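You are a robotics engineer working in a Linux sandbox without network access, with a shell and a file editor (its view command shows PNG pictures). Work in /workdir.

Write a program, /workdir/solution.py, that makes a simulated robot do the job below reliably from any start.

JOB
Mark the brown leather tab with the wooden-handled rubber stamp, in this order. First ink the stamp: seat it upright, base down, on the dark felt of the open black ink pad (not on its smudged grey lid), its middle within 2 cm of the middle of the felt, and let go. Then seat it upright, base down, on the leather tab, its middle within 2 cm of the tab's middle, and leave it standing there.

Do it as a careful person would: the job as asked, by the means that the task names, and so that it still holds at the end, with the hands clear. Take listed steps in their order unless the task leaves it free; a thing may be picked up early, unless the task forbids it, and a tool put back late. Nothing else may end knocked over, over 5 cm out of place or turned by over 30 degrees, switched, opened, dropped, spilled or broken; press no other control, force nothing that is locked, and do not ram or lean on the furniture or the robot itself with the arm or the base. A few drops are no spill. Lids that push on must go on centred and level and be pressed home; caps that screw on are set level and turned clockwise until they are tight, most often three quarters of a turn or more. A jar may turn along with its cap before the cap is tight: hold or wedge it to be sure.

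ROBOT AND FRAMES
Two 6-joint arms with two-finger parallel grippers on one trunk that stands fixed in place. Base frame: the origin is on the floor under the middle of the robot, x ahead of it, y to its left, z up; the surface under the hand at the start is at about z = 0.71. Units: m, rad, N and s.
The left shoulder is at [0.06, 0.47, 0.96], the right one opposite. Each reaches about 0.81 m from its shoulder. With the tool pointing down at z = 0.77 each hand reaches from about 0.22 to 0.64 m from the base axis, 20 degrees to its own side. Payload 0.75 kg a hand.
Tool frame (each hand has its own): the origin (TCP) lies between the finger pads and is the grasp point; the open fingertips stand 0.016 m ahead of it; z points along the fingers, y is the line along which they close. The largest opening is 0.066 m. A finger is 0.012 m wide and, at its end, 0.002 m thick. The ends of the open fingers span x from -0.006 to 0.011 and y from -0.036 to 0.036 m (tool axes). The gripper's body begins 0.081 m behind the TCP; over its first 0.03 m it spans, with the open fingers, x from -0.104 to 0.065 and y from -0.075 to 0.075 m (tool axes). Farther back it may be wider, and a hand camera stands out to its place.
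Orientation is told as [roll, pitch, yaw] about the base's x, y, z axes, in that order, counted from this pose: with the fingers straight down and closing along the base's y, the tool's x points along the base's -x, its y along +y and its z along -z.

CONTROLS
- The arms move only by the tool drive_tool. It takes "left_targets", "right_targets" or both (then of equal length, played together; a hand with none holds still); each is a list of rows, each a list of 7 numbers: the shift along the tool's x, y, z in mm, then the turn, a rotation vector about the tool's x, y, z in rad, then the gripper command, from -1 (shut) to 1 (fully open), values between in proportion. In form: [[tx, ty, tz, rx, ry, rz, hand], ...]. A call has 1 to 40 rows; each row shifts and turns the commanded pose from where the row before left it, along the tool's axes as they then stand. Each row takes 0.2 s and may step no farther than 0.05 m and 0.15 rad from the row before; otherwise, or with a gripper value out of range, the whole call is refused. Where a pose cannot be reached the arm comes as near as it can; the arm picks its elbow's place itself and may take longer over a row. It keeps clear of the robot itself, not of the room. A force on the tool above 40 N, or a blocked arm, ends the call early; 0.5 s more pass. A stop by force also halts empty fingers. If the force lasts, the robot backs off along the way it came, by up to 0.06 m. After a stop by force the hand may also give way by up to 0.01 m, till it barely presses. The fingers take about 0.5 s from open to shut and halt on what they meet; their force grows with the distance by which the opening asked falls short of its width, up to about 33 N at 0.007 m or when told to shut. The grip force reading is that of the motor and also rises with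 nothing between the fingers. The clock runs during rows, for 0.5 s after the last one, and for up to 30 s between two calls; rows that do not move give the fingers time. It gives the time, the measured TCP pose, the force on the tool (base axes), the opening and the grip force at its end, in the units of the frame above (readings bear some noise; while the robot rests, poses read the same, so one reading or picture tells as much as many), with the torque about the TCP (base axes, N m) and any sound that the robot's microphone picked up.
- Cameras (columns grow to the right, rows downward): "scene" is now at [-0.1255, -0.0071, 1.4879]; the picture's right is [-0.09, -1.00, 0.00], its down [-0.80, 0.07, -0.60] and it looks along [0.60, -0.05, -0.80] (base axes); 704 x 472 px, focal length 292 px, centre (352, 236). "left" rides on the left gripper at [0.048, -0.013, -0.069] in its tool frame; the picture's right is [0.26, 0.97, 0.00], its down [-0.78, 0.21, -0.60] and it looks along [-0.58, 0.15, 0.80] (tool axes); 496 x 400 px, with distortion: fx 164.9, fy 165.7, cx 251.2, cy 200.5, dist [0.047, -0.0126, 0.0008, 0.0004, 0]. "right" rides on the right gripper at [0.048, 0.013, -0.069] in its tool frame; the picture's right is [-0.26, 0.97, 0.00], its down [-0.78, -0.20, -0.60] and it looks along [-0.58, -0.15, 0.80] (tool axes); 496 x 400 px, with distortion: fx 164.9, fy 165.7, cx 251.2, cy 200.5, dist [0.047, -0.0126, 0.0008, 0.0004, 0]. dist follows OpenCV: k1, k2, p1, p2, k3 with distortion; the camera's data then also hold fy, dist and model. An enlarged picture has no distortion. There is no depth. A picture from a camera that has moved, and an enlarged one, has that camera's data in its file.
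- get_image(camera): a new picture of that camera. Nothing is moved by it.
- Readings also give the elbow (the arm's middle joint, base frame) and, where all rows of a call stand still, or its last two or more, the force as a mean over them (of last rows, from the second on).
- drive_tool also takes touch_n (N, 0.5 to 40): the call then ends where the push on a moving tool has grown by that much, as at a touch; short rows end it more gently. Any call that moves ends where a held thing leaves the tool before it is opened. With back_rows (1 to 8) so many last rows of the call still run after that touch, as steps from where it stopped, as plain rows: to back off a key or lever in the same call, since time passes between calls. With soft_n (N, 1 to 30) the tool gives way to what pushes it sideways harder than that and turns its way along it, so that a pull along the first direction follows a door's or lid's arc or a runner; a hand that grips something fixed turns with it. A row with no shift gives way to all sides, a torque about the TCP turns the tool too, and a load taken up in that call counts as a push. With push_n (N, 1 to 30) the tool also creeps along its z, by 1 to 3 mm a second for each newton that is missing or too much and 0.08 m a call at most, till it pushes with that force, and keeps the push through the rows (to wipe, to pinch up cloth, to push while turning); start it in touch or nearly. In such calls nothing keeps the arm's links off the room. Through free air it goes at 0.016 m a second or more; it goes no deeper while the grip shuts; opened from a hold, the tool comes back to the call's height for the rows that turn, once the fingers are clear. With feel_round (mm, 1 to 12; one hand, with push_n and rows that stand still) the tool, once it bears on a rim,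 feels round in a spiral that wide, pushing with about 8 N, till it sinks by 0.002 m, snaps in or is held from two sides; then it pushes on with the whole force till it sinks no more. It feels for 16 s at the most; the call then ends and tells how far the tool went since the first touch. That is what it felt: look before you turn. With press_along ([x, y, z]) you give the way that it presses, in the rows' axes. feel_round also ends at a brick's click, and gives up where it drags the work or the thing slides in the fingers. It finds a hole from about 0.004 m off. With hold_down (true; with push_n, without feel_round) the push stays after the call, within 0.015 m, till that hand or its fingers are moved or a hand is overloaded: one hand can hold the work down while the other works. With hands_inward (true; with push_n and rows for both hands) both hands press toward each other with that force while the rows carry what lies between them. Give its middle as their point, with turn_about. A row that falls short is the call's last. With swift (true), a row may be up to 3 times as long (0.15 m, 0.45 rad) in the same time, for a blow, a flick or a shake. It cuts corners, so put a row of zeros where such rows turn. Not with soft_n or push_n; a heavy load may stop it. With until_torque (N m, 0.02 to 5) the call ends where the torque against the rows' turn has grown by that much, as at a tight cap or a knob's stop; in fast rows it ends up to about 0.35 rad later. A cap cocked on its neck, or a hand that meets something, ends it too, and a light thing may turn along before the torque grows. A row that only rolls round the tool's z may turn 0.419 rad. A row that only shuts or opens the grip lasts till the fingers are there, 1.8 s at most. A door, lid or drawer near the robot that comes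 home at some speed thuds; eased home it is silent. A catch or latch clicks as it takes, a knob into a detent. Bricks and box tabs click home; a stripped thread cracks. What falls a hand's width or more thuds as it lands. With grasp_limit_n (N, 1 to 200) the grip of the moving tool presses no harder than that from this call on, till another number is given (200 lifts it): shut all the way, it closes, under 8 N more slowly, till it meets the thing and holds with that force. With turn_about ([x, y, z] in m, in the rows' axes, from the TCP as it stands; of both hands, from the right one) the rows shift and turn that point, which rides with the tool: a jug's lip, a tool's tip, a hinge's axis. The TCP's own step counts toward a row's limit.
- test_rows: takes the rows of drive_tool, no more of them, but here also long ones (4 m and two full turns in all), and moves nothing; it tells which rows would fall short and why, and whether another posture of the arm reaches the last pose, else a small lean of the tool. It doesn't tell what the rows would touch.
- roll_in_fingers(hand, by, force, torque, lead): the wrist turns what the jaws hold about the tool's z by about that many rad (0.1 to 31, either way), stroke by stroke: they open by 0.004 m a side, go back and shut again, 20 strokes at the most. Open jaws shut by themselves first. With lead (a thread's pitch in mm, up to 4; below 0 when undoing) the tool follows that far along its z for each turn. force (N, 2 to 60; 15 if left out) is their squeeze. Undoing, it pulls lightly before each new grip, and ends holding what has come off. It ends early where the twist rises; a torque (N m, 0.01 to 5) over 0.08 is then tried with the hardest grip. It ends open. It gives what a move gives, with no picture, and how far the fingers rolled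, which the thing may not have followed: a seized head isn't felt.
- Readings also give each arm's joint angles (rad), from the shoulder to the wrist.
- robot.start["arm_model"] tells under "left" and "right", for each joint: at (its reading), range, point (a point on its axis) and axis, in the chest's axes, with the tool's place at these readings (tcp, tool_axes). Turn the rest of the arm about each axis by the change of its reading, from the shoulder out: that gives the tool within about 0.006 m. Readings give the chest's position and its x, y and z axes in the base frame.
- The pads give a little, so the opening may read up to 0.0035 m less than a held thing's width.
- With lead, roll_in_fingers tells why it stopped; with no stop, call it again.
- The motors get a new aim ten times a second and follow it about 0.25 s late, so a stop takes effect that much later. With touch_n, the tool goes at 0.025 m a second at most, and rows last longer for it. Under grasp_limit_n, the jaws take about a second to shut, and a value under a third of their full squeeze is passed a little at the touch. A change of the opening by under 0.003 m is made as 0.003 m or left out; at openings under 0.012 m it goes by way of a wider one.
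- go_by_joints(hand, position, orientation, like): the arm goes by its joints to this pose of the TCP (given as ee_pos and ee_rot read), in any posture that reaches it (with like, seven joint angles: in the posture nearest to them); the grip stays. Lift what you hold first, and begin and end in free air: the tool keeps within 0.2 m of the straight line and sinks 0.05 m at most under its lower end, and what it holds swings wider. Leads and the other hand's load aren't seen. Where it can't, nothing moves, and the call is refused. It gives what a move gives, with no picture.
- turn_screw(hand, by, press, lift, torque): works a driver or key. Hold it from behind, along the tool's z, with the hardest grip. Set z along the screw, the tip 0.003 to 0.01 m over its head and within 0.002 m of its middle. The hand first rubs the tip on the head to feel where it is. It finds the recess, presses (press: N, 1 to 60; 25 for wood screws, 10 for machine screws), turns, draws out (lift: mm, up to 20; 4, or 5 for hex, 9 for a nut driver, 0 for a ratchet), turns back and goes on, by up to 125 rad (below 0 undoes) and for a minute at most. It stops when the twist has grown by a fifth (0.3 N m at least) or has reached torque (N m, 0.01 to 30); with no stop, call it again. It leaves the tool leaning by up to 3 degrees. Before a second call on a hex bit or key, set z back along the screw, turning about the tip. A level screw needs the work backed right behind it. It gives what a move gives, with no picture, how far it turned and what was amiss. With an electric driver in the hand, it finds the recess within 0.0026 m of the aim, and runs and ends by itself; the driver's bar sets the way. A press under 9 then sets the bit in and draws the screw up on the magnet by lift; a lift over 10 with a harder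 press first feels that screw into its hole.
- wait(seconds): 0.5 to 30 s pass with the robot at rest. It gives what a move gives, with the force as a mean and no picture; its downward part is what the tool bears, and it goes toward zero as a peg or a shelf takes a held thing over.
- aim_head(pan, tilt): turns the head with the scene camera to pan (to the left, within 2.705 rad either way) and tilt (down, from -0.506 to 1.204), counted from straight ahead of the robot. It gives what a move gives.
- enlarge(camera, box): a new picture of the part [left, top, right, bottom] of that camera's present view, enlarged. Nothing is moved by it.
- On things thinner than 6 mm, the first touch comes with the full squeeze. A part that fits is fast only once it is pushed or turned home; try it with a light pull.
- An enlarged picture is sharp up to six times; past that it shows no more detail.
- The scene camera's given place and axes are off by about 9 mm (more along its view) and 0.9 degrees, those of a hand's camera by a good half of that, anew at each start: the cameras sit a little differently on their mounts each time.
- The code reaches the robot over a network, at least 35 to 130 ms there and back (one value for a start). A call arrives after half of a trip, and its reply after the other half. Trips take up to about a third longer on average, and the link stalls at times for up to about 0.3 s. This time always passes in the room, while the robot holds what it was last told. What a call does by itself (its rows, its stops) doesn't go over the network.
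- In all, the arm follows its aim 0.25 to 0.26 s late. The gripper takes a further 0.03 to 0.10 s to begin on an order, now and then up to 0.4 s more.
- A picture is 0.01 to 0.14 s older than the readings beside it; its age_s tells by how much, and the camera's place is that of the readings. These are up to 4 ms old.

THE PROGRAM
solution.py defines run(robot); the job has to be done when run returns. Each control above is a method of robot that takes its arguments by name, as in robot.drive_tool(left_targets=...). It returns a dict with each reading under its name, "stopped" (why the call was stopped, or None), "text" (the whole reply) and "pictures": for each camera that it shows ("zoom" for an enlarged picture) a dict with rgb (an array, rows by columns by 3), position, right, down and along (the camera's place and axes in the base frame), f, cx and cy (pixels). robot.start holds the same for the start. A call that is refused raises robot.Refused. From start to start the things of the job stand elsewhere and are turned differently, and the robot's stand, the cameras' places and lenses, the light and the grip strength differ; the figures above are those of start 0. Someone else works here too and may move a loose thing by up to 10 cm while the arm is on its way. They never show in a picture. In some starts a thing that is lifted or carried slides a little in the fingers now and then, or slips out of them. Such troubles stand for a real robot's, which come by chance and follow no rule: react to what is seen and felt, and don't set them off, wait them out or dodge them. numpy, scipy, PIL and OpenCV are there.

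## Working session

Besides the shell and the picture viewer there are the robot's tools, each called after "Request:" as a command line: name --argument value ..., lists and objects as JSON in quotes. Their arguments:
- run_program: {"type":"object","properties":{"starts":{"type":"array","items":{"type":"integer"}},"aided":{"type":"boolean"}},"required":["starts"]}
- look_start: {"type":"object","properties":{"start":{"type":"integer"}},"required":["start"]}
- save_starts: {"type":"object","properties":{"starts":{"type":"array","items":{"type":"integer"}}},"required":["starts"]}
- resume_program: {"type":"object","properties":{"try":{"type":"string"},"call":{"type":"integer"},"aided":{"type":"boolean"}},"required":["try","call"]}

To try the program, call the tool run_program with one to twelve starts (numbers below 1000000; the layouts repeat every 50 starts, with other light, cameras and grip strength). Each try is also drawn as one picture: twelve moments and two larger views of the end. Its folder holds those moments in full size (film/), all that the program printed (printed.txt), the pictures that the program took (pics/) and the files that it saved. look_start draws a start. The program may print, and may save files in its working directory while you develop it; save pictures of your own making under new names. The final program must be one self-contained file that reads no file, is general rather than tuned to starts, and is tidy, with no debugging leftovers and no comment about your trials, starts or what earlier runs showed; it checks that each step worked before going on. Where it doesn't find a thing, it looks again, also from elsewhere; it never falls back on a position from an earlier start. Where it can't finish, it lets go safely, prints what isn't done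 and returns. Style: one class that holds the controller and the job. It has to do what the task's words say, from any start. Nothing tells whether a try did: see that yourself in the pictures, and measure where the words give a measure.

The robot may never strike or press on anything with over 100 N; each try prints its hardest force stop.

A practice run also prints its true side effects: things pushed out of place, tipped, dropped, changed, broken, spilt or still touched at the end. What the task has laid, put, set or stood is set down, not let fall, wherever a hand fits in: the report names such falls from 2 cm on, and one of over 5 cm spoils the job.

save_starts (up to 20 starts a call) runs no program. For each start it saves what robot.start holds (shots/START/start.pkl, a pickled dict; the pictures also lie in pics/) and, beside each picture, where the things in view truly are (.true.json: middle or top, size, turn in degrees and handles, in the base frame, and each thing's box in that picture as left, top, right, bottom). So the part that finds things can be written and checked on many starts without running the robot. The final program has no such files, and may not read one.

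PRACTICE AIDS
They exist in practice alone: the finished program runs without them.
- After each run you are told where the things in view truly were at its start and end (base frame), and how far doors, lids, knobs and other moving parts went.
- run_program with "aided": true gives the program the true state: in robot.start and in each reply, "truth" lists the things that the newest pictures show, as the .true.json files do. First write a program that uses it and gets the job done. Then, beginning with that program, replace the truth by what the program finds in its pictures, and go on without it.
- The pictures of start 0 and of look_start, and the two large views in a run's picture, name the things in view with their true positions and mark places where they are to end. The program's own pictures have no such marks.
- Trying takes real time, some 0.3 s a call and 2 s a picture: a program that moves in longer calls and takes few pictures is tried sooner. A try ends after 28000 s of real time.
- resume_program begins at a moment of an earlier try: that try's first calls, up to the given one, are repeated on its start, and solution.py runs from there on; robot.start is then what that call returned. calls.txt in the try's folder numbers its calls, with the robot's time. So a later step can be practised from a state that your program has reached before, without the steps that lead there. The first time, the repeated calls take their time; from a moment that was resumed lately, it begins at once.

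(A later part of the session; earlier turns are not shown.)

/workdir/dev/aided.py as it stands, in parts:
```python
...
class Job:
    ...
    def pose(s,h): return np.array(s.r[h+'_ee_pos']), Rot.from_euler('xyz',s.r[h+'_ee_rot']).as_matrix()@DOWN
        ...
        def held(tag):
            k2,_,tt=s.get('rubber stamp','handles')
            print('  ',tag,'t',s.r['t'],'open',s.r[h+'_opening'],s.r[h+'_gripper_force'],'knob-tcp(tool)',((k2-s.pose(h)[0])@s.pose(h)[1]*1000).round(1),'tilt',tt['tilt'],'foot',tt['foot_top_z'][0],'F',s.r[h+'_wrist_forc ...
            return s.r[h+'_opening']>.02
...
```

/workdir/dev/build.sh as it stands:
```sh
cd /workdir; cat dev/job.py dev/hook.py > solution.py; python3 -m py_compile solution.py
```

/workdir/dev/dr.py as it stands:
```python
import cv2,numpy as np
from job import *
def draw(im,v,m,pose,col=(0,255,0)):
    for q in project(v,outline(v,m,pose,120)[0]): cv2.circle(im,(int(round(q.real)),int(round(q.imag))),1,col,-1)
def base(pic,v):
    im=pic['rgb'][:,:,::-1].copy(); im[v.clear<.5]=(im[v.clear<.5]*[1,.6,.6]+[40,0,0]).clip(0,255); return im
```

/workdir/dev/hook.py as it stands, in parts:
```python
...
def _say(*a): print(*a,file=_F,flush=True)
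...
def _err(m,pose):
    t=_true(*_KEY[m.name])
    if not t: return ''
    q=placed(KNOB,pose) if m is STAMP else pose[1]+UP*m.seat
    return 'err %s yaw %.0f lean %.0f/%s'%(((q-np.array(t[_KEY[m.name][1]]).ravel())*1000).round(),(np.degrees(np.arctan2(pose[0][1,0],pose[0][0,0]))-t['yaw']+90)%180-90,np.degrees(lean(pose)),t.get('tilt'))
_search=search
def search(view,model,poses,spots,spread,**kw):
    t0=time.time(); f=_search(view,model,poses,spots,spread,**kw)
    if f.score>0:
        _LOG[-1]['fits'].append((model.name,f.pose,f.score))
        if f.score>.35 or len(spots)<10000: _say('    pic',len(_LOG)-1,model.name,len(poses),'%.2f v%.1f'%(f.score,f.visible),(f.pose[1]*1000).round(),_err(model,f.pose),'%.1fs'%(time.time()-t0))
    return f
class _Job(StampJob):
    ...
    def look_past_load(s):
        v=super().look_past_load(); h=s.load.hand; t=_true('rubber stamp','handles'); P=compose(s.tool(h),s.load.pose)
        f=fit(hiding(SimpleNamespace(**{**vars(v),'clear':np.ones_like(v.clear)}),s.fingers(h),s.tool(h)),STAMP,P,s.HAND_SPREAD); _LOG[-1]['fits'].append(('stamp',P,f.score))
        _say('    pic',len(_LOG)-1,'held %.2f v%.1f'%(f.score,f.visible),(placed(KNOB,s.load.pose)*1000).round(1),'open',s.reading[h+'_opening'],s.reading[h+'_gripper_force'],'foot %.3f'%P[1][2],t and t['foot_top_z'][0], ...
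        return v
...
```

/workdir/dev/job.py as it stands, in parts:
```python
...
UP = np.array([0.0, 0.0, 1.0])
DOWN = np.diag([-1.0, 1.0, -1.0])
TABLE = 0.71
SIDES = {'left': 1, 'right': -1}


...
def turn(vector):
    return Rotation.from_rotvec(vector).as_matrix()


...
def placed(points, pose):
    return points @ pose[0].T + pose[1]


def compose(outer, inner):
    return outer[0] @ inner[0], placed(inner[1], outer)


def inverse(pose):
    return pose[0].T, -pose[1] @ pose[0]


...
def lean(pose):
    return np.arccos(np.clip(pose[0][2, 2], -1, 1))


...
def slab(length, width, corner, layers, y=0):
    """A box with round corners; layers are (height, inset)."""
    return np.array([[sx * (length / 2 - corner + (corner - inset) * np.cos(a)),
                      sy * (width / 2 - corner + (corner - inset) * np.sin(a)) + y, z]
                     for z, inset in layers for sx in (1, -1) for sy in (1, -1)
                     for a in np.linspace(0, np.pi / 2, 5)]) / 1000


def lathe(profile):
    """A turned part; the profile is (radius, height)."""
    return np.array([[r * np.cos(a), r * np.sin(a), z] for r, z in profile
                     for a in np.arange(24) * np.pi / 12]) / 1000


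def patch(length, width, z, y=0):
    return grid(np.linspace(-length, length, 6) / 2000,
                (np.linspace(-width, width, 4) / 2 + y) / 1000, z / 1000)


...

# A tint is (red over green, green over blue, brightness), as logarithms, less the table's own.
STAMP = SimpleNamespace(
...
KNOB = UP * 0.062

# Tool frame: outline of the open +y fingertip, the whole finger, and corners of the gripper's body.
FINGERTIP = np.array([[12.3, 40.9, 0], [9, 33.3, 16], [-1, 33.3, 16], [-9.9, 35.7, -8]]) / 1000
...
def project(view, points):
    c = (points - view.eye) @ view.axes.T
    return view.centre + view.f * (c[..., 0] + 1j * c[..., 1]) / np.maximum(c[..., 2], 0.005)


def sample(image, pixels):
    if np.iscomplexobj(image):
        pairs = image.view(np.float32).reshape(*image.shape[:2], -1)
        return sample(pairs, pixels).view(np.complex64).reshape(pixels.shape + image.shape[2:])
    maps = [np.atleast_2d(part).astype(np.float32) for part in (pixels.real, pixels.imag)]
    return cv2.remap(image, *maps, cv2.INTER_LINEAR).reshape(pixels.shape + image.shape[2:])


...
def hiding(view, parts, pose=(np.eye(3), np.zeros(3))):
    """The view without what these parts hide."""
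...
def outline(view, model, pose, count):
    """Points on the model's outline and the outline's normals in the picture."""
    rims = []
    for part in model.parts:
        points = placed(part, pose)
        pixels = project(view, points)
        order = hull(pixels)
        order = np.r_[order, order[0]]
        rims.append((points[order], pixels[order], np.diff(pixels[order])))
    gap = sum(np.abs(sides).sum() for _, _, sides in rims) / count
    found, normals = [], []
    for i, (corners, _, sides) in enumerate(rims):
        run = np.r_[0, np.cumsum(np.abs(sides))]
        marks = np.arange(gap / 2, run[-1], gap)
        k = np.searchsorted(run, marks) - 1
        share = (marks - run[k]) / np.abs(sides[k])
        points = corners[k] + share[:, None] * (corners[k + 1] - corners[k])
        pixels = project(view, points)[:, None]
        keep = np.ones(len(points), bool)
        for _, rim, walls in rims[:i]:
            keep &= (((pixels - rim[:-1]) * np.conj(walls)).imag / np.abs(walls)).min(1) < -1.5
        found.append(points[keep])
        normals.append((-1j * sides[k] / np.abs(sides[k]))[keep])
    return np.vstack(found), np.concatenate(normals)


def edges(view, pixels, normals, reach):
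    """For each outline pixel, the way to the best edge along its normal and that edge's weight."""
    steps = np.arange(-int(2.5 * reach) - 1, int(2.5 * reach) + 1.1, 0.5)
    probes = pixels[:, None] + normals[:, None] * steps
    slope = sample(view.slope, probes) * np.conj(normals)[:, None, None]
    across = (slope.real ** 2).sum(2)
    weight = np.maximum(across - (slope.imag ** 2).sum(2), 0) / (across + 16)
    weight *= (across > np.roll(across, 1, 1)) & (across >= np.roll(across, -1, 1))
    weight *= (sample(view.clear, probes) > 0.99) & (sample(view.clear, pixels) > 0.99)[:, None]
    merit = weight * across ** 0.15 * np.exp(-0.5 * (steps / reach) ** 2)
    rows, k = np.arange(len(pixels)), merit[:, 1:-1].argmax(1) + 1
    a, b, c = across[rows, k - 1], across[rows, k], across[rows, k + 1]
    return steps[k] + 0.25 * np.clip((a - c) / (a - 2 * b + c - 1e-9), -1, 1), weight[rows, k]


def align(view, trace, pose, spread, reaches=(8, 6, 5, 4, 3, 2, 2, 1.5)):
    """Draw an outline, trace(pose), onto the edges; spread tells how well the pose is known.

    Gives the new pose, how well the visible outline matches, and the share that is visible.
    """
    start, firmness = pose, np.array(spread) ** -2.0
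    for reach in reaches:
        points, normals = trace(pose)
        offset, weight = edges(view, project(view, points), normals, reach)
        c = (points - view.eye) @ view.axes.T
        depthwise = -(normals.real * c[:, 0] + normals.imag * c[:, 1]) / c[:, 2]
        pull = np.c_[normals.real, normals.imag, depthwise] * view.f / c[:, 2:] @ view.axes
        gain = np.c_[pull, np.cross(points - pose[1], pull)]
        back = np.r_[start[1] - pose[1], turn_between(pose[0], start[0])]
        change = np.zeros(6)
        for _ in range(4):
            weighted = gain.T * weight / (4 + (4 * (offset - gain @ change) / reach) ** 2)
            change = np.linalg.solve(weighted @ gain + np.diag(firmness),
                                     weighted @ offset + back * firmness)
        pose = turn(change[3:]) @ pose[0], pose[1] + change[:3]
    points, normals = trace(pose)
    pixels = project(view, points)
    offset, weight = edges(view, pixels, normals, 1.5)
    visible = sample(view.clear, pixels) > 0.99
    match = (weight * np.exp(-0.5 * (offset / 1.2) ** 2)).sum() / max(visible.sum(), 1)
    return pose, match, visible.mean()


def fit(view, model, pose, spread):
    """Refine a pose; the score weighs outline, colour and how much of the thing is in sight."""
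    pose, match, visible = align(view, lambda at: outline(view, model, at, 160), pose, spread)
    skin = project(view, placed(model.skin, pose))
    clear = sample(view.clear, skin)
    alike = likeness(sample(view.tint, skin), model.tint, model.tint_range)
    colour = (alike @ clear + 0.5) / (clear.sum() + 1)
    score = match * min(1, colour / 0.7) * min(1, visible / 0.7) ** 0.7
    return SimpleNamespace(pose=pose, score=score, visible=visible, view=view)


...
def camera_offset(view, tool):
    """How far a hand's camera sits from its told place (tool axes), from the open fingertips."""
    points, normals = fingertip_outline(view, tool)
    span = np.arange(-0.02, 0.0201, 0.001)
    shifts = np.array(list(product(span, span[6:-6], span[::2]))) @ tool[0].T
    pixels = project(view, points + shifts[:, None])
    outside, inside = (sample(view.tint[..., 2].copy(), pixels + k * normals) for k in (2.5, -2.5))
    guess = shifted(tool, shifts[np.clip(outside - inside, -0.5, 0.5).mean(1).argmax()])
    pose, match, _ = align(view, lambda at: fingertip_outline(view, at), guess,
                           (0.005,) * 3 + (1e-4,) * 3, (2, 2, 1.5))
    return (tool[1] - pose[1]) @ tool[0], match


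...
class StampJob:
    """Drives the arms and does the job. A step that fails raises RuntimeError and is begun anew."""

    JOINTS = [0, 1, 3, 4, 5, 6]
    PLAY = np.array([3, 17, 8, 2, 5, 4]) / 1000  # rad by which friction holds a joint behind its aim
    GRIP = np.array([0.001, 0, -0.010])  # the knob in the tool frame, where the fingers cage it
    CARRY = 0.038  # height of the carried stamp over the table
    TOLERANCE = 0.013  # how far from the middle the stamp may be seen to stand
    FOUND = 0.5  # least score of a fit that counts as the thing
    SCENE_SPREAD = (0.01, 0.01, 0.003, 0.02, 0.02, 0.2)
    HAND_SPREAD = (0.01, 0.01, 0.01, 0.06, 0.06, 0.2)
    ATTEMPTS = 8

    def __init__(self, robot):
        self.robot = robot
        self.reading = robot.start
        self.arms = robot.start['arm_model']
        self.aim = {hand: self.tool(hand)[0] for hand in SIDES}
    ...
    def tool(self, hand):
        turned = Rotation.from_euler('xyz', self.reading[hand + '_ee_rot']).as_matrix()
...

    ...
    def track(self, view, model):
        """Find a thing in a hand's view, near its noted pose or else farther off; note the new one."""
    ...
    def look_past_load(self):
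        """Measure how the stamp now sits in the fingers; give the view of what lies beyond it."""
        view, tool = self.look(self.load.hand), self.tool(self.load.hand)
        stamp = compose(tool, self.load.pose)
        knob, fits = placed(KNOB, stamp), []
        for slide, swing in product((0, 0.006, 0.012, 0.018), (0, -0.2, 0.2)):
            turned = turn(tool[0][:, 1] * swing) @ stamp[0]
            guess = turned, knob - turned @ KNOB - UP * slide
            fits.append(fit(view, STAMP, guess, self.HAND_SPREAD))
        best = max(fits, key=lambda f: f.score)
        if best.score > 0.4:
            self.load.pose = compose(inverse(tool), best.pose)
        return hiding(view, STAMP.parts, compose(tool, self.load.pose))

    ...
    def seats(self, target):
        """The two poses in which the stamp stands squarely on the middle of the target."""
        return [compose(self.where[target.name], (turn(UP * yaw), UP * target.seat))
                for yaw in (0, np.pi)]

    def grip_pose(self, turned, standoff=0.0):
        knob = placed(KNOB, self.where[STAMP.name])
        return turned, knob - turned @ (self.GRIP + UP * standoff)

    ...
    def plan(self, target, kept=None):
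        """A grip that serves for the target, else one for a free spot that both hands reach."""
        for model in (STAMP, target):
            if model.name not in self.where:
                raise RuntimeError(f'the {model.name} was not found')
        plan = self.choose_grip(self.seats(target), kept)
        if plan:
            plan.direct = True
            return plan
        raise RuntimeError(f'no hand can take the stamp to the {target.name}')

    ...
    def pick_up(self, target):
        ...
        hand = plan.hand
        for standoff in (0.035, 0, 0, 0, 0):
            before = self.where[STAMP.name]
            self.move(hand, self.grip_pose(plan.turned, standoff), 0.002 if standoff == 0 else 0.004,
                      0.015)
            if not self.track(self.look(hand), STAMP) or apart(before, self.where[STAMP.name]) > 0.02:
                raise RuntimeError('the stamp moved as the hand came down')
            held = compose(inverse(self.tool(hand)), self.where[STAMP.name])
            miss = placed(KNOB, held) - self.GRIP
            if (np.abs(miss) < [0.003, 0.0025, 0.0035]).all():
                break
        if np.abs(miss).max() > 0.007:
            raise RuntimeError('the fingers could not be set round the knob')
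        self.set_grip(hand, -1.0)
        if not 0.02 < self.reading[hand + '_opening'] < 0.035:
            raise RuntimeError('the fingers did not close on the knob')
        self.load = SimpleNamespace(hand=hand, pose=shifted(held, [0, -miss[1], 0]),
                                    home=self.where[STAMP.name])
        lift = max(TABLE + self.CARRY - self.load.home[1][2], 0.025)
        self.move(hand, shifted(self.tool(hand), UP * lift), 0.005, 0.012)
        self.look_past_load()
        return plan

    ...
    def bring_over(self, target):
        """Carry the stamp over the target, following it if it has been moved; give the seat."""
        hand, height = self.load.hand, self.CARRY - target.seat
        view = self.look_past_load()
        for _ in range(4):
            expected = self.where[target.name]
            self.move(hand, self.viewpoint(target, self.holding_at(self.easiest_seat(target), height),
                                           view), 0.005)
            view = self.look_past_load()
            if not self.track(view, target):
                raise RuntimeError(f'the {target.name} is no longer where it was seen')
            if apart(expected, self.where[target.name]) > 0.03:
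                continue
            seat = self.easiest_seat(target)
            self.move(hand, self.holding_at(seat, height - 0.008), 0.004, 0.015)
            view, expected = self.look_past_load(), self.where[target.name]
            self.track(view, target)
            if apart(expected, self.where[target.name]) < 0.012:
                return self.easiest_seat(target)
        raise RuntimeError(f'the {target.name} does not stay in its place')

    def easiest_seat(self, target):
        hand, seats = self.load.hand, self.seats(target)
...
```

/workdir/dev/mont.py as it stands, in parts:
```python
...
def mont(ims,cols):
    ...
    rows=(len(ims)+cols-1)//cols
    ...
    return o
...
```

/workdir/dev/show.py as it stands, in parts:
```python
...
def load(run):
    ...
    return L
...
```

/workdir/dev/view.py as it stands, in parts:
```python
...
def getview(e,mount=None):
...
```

```bash
cd /workdir; cat runs/007_start0/trace.txt; OMP_NUM_THREADS=1 python3 dev/view.py 5 0.62 007_start0:0-24
```

```text
    pic 1 ink pad 60 0.46 v1.0 [652. -16. 708.] err [321.  81.  -2.] yaw -13 lean 3/None 1.3s
    pic 1 ink pad 60 0.77 v0.8 [335. -97. 707.] err [ 4.  0. -3.] yaw 0 lean 1/None 0.8s
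    pic 1 stamp 75 0.73 v0.8 [250.  51. 709.] err [ 2. -2.  0.] yaw 1 lean 1/0 4.0s
    pic 1 leather tab 15 0.42 v1.0 [489. 134. 711.] err [189. 452.   2.] yaw 74 lean 1/0 0.4s
    pic 1 leather tab 15 0.77 v1.0 [ 308. -316.  706.] err [ 8.  2. -3.] yaw -1 lean 3/0 0.5s
plan ('right', 60, 0) 3.8 direct True 0.1s t 6.4
  move pick_up r 4 calls, off [ 0.2 -2.2  0.3] call 12
    pic 2 stamp 9 0.72 v1.0 [250.  62. 708.] err [-2.  9. -1.] yaw 4 lean 3/0 0.1s
plan ('right', 60, 0) 3.1 direct True 0.1s t 24.6
  move pick_up r 3 calls, off [-0.3  0.8 -2.2] call 16
    pic 3 stamp 9 0.71 v1.0 [248.  62. 708.] err [-4.  8. -1.] yaw 4 lean 3/0 0.1s
  move pick_up r 2 calls, off [-0.4 -0.3 -0.4] call 19
    pic 4 stamp 9 0.69 v1.0 [246.  62. 708.] err [-6.  8. -1.] yaw 4 lean 3/0 0.1s
  move pick_up r 2 calls, off [0.1 1.8 0.5] call 23
    pic 5 held 0.61 v0.6 [ 1.7 -0.2 -9.3] open 0.0252 33.3 foot 0.748 0.75 err [-5.  9. -2.] yaw 4 lean 3/0 Fz -5.3
    pic 6 held 0.59 v0.6 [ 1.6 -0.2 -9.3] open 0.0252 33.3 foot 0.747 0.75 err [-5.  9. -2.] yaw 4 lean 3/0 Fz -5.3
  move bring_over r 3 calls, off [-1.1  3.5  2.7] call 28
    pic 7 held 0.64 v0.6 [ 2.2  0.  -9.9] open 0.0252 33.1 foot 0.748 0.748 err [-2.  7. -1.] yaw 4 lean 1/5 Fz -7.7
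    pic 7 ink pad 9 0.63 v0.5 [334. -93. 696.] err [  3.   4. -14.] yaw 4 lean 3/None 0.1s
  move bring_over r 2 calls, off [-0.7  0.   2.1] call 31
    pic 8 held 0.67 v0.6 [ 2.4  0.2 -9.6] open 0.0252 32.9 foot 0.728 0.728 err [-3.  8. -1.] yaw 5 lean 4/2 Fz -7.3
    pic 8 ink pad 9 0.72 v0.6 [331. -87. 700.] err [ -0.  10. -10.] yaw 5 lean 3/None 0.1s
  move set_down r 1 calls, off [-0.4 -0.2  1.9] call 33
    pic 9 held 0.64 v0.6 [ 2.5 -0.3 -9.9] open 0.0252 33.3 foot 0.722 0.724 err [-3.  8. -1.] yaw 5 lean 3/0 Fz 9.1
    pic 10 held 0.63 v0.6 [  2.2  -0.2 -10. ] open 0.0252 32.8 foot 0.722 0.724 err [-3.  8. -1.] yaw 5 lean 3/0 Fz 11.4
  move set_down r 1 calls, off [-0.1 -2.2 -4.1] call 40
    pic 11 stamp 9 0.74 v1.0 [335. -85. 724.] err [-0.  7.  1.] yaw 4 lean 3/0 0.1s
    pic 13 ink pad 60 0.46 v1.0 [652. -16. 708.] err [321.  81.  -2.] yaw -13 lean 3/None 1.2s
    pic 13 ink pad 60 0.71 v0.8 [ 268. -113.  708.] err [-63. -16.  -2.] yaw 0 lean 1/None 0.8s
    pic 13 stamp 75 0.77 v1.0 [334. -91. 723.] err [2. 2. 0.] yaw 1 lean 1/0 3.9s
    pic 13 leather tab 15 0.41 v1.0 [489. 131. 711.] err [189. 449.   2.] yaw 76 lean 1/0 0.4s
    pic 13 leather tab 15 0.78 v1.0 [ 308. -316.  706.] err [ 8.  2. -3.] yaw -1 lean 3/0 0.5s
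RESULT ink pad True TRUE off [1. 5.] yaw 0 tilt 0 t 58.6 mount {'l': (array([0., 0., 0.]), 0.0), 'r': (array([-5. ,  0.9,  1.6]), 0.93)}
plan ('right', 90, 0) 5.5 direct True 0.2s t 58.6
  move pick_up r 3 calls, off [ 4.2  0.1 -0.5] call 50
    pic 14 stamp 9 0.75 v1.0 [337. -87. 724.] err [2. 5. 1.] yaw 5 lean 3/0 0.1s
plan ('right', 90, 0) 3.6 direct True 0.2s t 75.1
  move pick_up r 1 calls, off [-0.4  1.6 -0.2] call 52
    pic 15 stamp 9 0.71 v1.0 [335. -86. 724.] err [-1.  6.  1.] yaw 4 lean 3/0 0.1s
  move pick_up r 1 calls, off [-1.5 -0.1  0.3] call 54
    pic 16 stamp 9 0.71 v1.0 [332. -85. 723.] err [-3.  7. -0.] yaw 5 lean 3/0 0.1s
  move pick_up r 1 calls, off [-0.2  1.4 -3.5] call 57
    pic 17 held 0.66 v0.6 [-0.5 -0.3 -9.4] open 0.0256 33.2 foot 0.744 0.745 err [-3.  7.  0.] yaw 4 lean 3/0 Fz -9.1
    pic 18 held 0.67 v0.6 [-0.9 -0.4 -9.5] open 0.0256 33.2 foot 0.745 0.746 err [-3.  7. -1.] yaw 4 lean 3/0 Fz -9.1
  move bring_over r 4 calls, off [0.9 1.4 0.6] call 63
    pic 19 held 0.55 v0.6 [-2.8 -0.2 -9.3] open 0.0256 32.7 foot 0.745 0.743 err [ 1.  3. -0.] yaw 5 lean 3/5 Fz -7.5
    pic 19 leather tab 9 0.90 v1.0 [ 299. -318.  707.] err [-1.  0. -2.] yaw 5 lean 4/0 0.1s
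  move bring_over r 3 calls, off [1.2 1.2 0.8] call 67
    pic 20 held 0.42 v0.6 [-3.   0.4 -8.8] open 0.0256 33.0 foot 0.738 0.737 err [-0.  7.  1.] yaw 5 lean 4/2 Fz -9.9
    pic 20 leather tab 9 0.48 v0.4 [ 304. -311.  712.] err [4. 7. 3.] yaw 5 lean 3/0 0.1s
    pic 20 leather tab 93 0.21 v0.3 [ 356. -178.  719.] err [ 56. 140.  10.] yaw 83 lean 3/0 0.5s
  move set_down r 1 calls, off [-0.3  0.  -2.2] call 69
    pic 21 held 0.36 v0.7 [ 1.4 -1.8  2.3] open 0.0256 33.2 foot 0.702 0.713 err [ -4.   5. -11.] yaw 6 lean 7/2 Fz 12.2
  move set_down r 1 calls, off [-4.4 -2.7 -0.9] call 74
    pic 22 stamp 9 0.76 v1.0 [ 301. -318.  714.] err [3. 6. 2.] yaw 5 lean 2/0 0.1s
    pic 24 ink pad 60 0.45 v1.0 [652. -17. 708.] err [321.  80.  -2.] yaw -13 lean 3/None 1.2s
    pic 24 ink pad 60 0.78 v0.8 [335. -97. 707.] err [ 4.  0. -3.] yaw 0 lean 1/None 0.8s
    pic 24 stamp 75 0.77 v1.0 [ 302. -322.  710.] err [ 6.  3. -2.] yaw -0 lean 0/0 3.8s
    pic 24 leather tab 15 0.45 v1.0 [489. 157. 711.] err [189. 475.   2.] yaw 76 lean 0/0 0.4s
    pic 24 leather tab 15 0.53 v0.9 [479.  70. 709.] err [179. 388.   0.] yaw 76 lean 1/0 0.4s
RESULT leather tab True TRUE off [-4. -7.] yaw 0 tilt 0 t 103.0 mount {'l': (array([0., 0., 0.]), 0.0), 'r': (array([-5. ,  0.9,  1.6]), 0.93)}
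```

View /workdir/dev/m1.png

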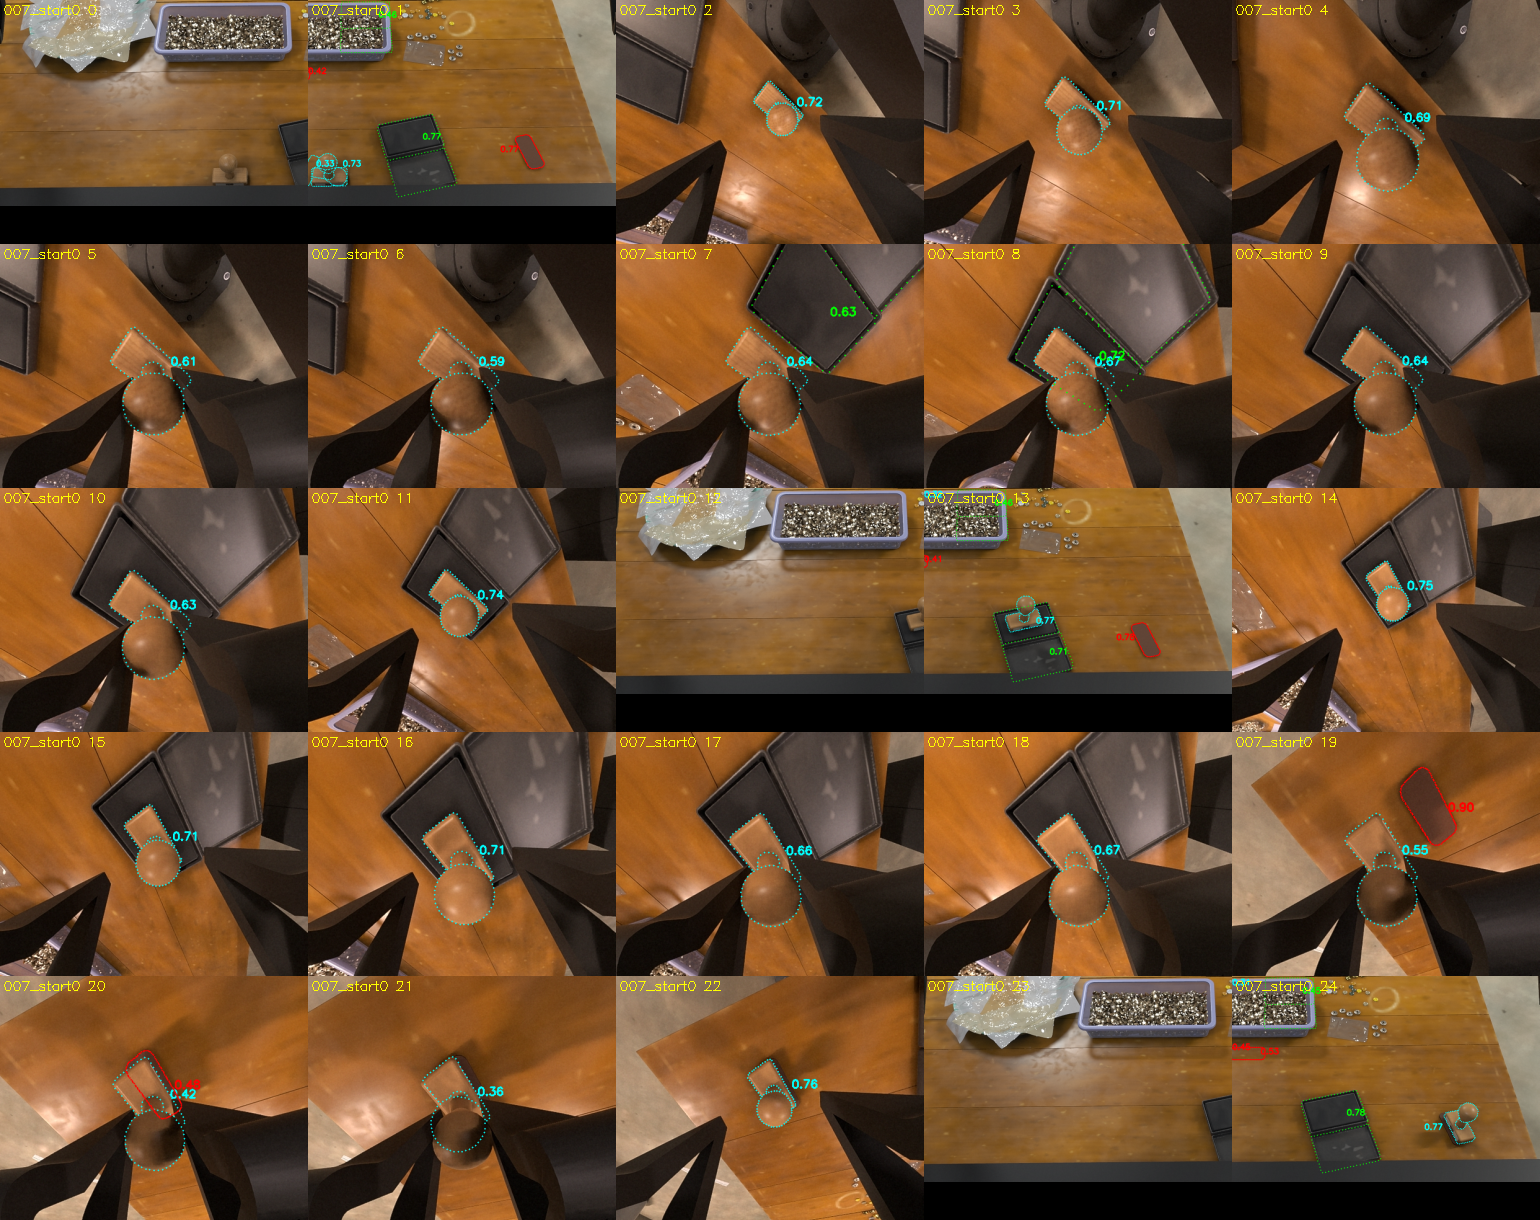

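```bash
cd /workdir; python3 - <<'E'
s=open('dev/job.py').read()
def rep(a,b,n=1):
    global s
    assert s.count(a)>=1,a
    s=s.replace(a,b)
a=s.index("# A tint is"); b=s.index("# Tool frame: outline")
s=s[:a]+'''# tint: red over green, green over blue and brightness, as logarithms less the table's; roughness.
# shading: how much an edge of brightness counts beside one of colour.
# found: the least score of a fit that is taken for the thing.
STAMP = SimpleNamespace(
    name='stamp', step=0.003, yaw_step=12, shading=1.0, found=0.42,
    tint=(-0.11, -0.37, 0.2, 2), tint_range=(0.09, 0.2, 0.35, 3),
    parts=[part - KNOB for part in (
        lathe([(16 * np.cos(a), 62 + 16 * np.sin(a)) for a in np.radians(range(0, 90, 17))]
              + [(15.4, 57), (11.5, 49), (7.5, 39)]),
        lathe([(8.7, 18.5), (8.4, 21.5), (7.5, 36), (7.5, 42)]),
        slab(62, 31.5, 3.5, [(4, 3.5), (5, 1), (7.5, 0), (15, 0), (17.5, 1), (18.5, 3.5)]))],
    skin=np.vstack([patch(48, 18, 14)[::2], patch(14, 14, 62)[::2]]) - KNOB,
    rests=(rests(12, 180, height=62) + rests(12, 360, (90, 0, 0), 16)
           + rests(12, 360, (0, 109, 0), 16)))
PAD = SimpleNamespace(
    name='ink pad', step=0.005, yaw_step=6, shading=0.1, found=0.45, seat=0.014,
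    tint=(-0.36, -0.75, -0.3, 2), tint_range=(0.13, 0.25, 0.8, 2),
    parts=[slab(108.5, 69, 3, [(0, 0), (16, 0)]), slab(108.5, 72.5, 3, [(0, 0), (8, 0)], 72)],
    skin=np.vstack([patch(88, 50, 14), patch(88, 50, 2, 72)]), rests=rests(6, 360))
TAB = SimpleNamespace(
    name='leather tab', step=0.003, yaw_step=12, shading=0.5, found=0.55, seat=0.003,
    tint=(-0.05, -0.57, -0.2, 2), tint_range=(0.08, 0.2, 0.3, 2),
    parts=[slab(70, 30, 8, [(0, 0), (3, 0)])], skin=patch(56, 18, 3), rests=rests(12, 180))

'''+s[b:]
rep("TABLE = 0.71\n","TABLE = 0.71\nKNOB = 0.062 * UP  # the middle of the stamp's knob over its base; the stamp's pose is that of the knob\n")
rep("def edges(view, pixels, normals, reach):","def edges(view, pixels, normals, reach, shading):")
rep("* np.conj(normals)[:, None, None]\n","* np.conj(normals)[:, None, None] * [1, 1, shading]\n")
rep("def align(view, trace, pose, spread, reaches=(8, 6, 5, 4, 3, 2, 2, 1.5)):","def align(view, trace, pose, spread, shading=1.0, reaches=(8, 6, 5, 4, 3, 2, 2, 1.5)):")
rep("normals, reach)\n        c =","normals, reach, shading)\n        c =")
rep("""    offset, weight = edges(view, pixels, normals, 1.5)
    visible = sample(view.clear, pixels) > 0.99
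    match = (weight * np.exp(-0.5 * (offset / 1.2) ** 2)).sum() / max(visible.sum(), 1)
    return pose, match, visible.mean()""","""    offset, weight = edges(view, pixels, normals, 1.5, shading)
    visible = sample(view.clear, pixels) > 0.99
    facing = (normals * np.exp(1j * np.pi / 8 * np.arange(8))[:, None]).real ** 2
    matches = facing @ (weight * np.exp(-0.5 * (offset / 1.2) ** 2)) / (facing @ visible + 0.5)
    return pose, (matches.mean() + matches.min()) / 2, visible.mean()""")
rep("""    pose, match, visible = align(view, lambda at: outline(view, model, at, 160), pose, spread)
""","""    pose, match, visible = align(view, lambda at: outline(view, model, at, 160), pose, spread,
                                 model.shading)
""")
rep("return SimpleNamespace(pose=pose, score=score, visible=visible, view=view)","return SimpleNamespace(pose=pose, score=score, match=match, visible=visible, view=view)")
rep("(0.005,) * 3 + (1e-4,) * 3, (2, 2, 1.5))","(0.005,) * 3 + (1e-4,) * 3, reaches=(2, 2, 1.5))")
a=s.index("        stamp = compose(tool, self.load.pose)\n        knob, fits"); b=s.index("        return hiding(view, STAMP.parts, compose(tool")
s=s[:a]+'''        turned, knob = compose(tool, self.load.pose)
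        opening = self.reading[self.load.hand + '_opening']
        slides = (0,) if abs(opening - self.load.opening) < 0.0007 else (0, 0.006, 0.012, 0.018)
        as_it_was = fit(view, STAMP, (turned, knob), (0.0007,) * 3 + (0.01,) * 3)
        best = max((fit(view, STAMP, (turn(tool[0][:, 1] * swing) @ turned, knob - UP * slide),
                        (0.003,) * 3 + (0.08,) * 3)
                    for slide, swing in product(slides, (0, -0.2, 0.2))), key=lambda f: f.match)
        if best.match > max(as_it_was.match + 0.06, 0.4):
            self.load.pose, self.load.opening = compose(inverse(tool), best.pose), opening
'''+s[b:]
rep("""        return [compose(self.where[target.name], (turn(UP * yaw), UP * target.seat))""","""        return [compose(self.where[target.name], (turn(UP * yaw), UP * target.seat + KNOB))""")
rep("""        knob = placed(KNOB, self.where[STAMP.name])
        return turned, knob - turned""","""        return turned, self.where[STAMP.name][1] - turned""")
rep("miss = placed(KNOB, held) - self.GRIP","miss = held[1] - self.GRIP")
rep("""                                    home=self.where[STAMP.name])
        lift = max(TABLE + self.CARRY - self.load.home[1][2], 0.025)""","""                                    home=self.where[STAMP.name],
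                                    opening=self.reading[hand + '_opening'])
        lift = max(TABLE + self.CARRY + KNOB[2] - self.load.home[1][2], 0.025)""")
rep("""        self.look_past_load()
        return plan""","""        return plan""")
rep("""            view, expected = self.look_past_load(), self.where[target.name]
            self.track(view, target)
""","""            view, expected = self.look_past_load(), self.where[target.name]
            close = fit(view, target, expected, (0.004, 0.004, 0.003, 0.02, 0.02, 0.05))
            if close.match > 0.55 and close.visible > 0.25:
                self.where[target.name] = close.pose
            else:
                self.track(view, target)
""")
rep("    FOUND = 0.5  # least score of a fit that counts as the thing\n","")
open('dev/job.py','w').write(s)
s=open('dev/hook.py').read()
rep("q=placed(KNOB,pose) if m is STAMP","q=pose[1] if m is STAMP")
rep("(placed(KNOB,s.load.pose)*1000)","(s.load.pose[1]*1000)")
rep("'foot %.3f'%P[1][2]","'foot %.3f'%(P[1][2]-.062)")
rep("_search=search\n","""_mv=make_view
def make_view(p):
    v=_mv(p); v.idx=len(_LOG)-1; return v
_search=search
""")
rep("_LOG[-1]['fits'].append((model.name,f.pose,f.score))","_LOG[view.idx]['fits'].append((model.name,f.pose,f.score))")
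rep("_say('    pic',len(_LOG)-1,model.name","_say('    pic',view.idx,model.name")
rep("'held %.2f v%.1f'%(f.score,f.visible)","'held %.2f v%.1f'%(f.match,f.visible)")
open('dev/hook.py','w').write(s)
E
cat > dev/t.py <<'E'
import sys; sys.path.insert(0,'dev')
from view import *
np.set_printoptions(precision=1,suppress=True,linewidth=200)
L=load('007_start0'); ims=[]
for i,m in((7,PAD),(8,PAD),(14,PAD),(17,PAD),(19,TAB),(1,TAB),(1,PAD),(13,PAD)):
    e=L[i]; v=getview(e); pose=e['where'].get(m.name) or [p for n,p,s in e['fits'] if n==m.name][-1]
    if e['load']: v=hiding(v,[p+KNOB for p in STAMP.parts],compose(tool(e['r'],e['cam']),e['load']['pose']))
    j=StampJob.__new__(StampJob); j.where={m.name:pose}
    if e['cam']!='scene': j.track(v,m); pose=j.where[m.name]
    f=fit(v,m,pose,j.HAND_SPREAD); print(i,m.name,'%.2f %.2f %.2f'%(f.score,f.match,f.visible),f.pose[1]*1000,np.degrees(lean(f.pose)).round())
    im=e['pic']['rgb'][:,:,::-1].copy(); k=2 if e['cam']!='scene' else 4
    q=project(v,placed(m.skin.mean(0),f.pose)); w=200//k
    v2=SimpleNamespace(**vars(v)); x0,y0=int(q.real)-w,int(q.imag)-w
    im=cv2.warpAffine(im,np.float32([[k,0,-x0*k],[0,k,-y0*k]]),(400,400),flags=cv2.INTER_CUBIC); im=(255*(im/255.)**.6).astype(np.uint8)
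    v2.f=v.f*k; v2.centre=(v.centre-complex(x0,y0))*k; draw(im,v2,m,f.pose); ims.append(im)
cv2.imwrite('dev/m1.png',mont(ims,4))
E
OMP_NUM_THREADS=1 python3 dev/t.py
```

```text
7 ink pad 0.49 0.49 0.72 [336.3 -96.3 703.3] 8.0
8 ink pad 0.55 0.64 0.56 [331.9 -90.2 712.2] 4.0
14 ink pad 0.76 0.76 0.92 [338.8 -92.3 713.4] 4.0
17 ink pad 0.65 0.70 0.64 [334.7 -90.5 712.8] 4.0
19 leather tab 0.90 0.90 1.00 [ 299.1 -317.8  707.3] 5.0
1 leather tab 0.91 0.91 1.00 [ 310.9 -318.4  700.4] 5.0
1 ink pad 0.63 0.63 0.77 [338.8 -96.9 703.5] 1.0
13 ink pad 0.51 0.51 0.76 [338.  -96.8 704.4] 1.0
```

View /workdir/dev/m1.png

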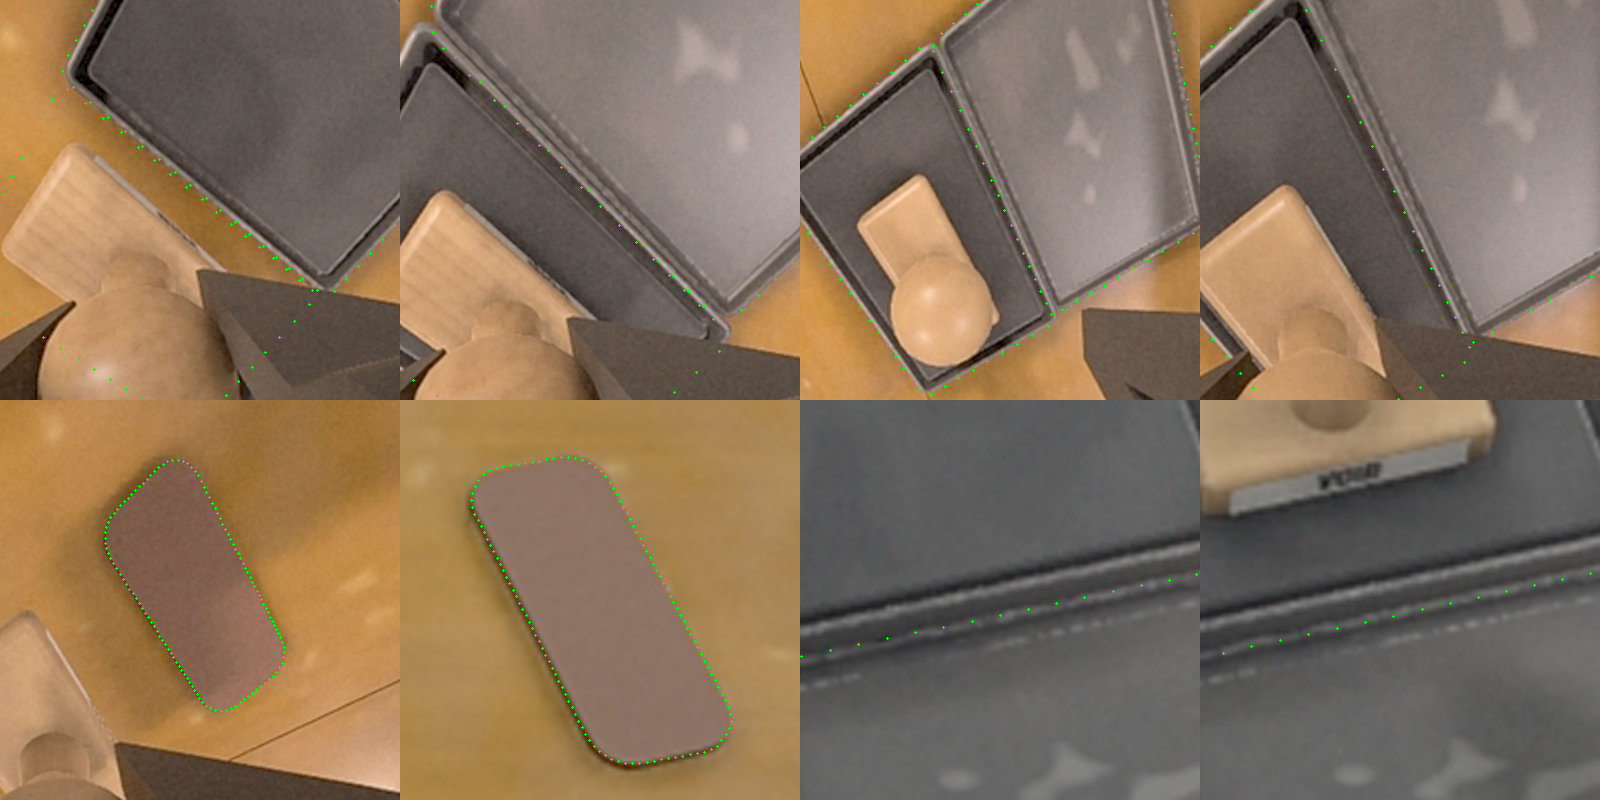

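```bash
cd /workdir; python3 - <<'E'
s=open('dev/job.py').read()
def rep(a,b,n=1):
    global s
    assert s.count(a)>=1,a
    s=s.replace(a,b)
rep("slab(108.5, 72.5, 3, [(0, 0), (8, 0)], 72)]","slab(108.5, 84.5, 3, [(0, 0), (8, 0)], 66)]")
rep("shading=1.0, found=0.42,","shading=1.0, seams=True, found=0.42,")
rep("shading=0.1, found=0.45,","shading=0.1, seams=False, found=0.5,")
rep("shading=0.5, found=0.55,","shading=0.5, seams=False, found=0.55,")
rep("        for _, rim, walls in rims[:i]:","        for _, rim, walls in rims[:i] + ([] if model.seams else rims[i + 1:]):")
rep("# found: the least","# seams: whether a part's outline shows against the parts after it.\n# found: the least")
rep("SCENE_SPREAD = (0.01, 0.01, 0.003, 0.02, 0.02, 0.2)","SCENE_SPREAD = (0.01, 0.01, 0.003, 0.01, 0.01, 0.2)")
open('dev/job.py','w').write(s)
E
OMP_NUM_THREADS=1 python3 dev/t.py; sh dev/build.sh
```

```text
7 ink pad 0.53 0.80 0.39 [336.1 -96.8 706.2] 3.0
8 ink pad 0.65 0.83 0.49 [332.9 -90.1 710.7] 2.0
14 ink pad 0.87 0.87 0.90 [339.  -92.2 713. ] 3.0
17 ink pad 0.71 0.82 0.57 [335.7 -90.6 710.4] 1.0
19 leather tab 0.90 0.90 1.00 [ 299.1 -317.8  707.3] 5.0
1 leather tab 0.91 0.91 1.00 [ 310.9 -318.4  700.4] 5.0
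1 ink pad 0.90 0.90 0.71 [338.9 -96.9 703.2] 1.0
13 ink pad 0.70 0.70 0.71 [339.  -96.9 703.2] 1.0
```

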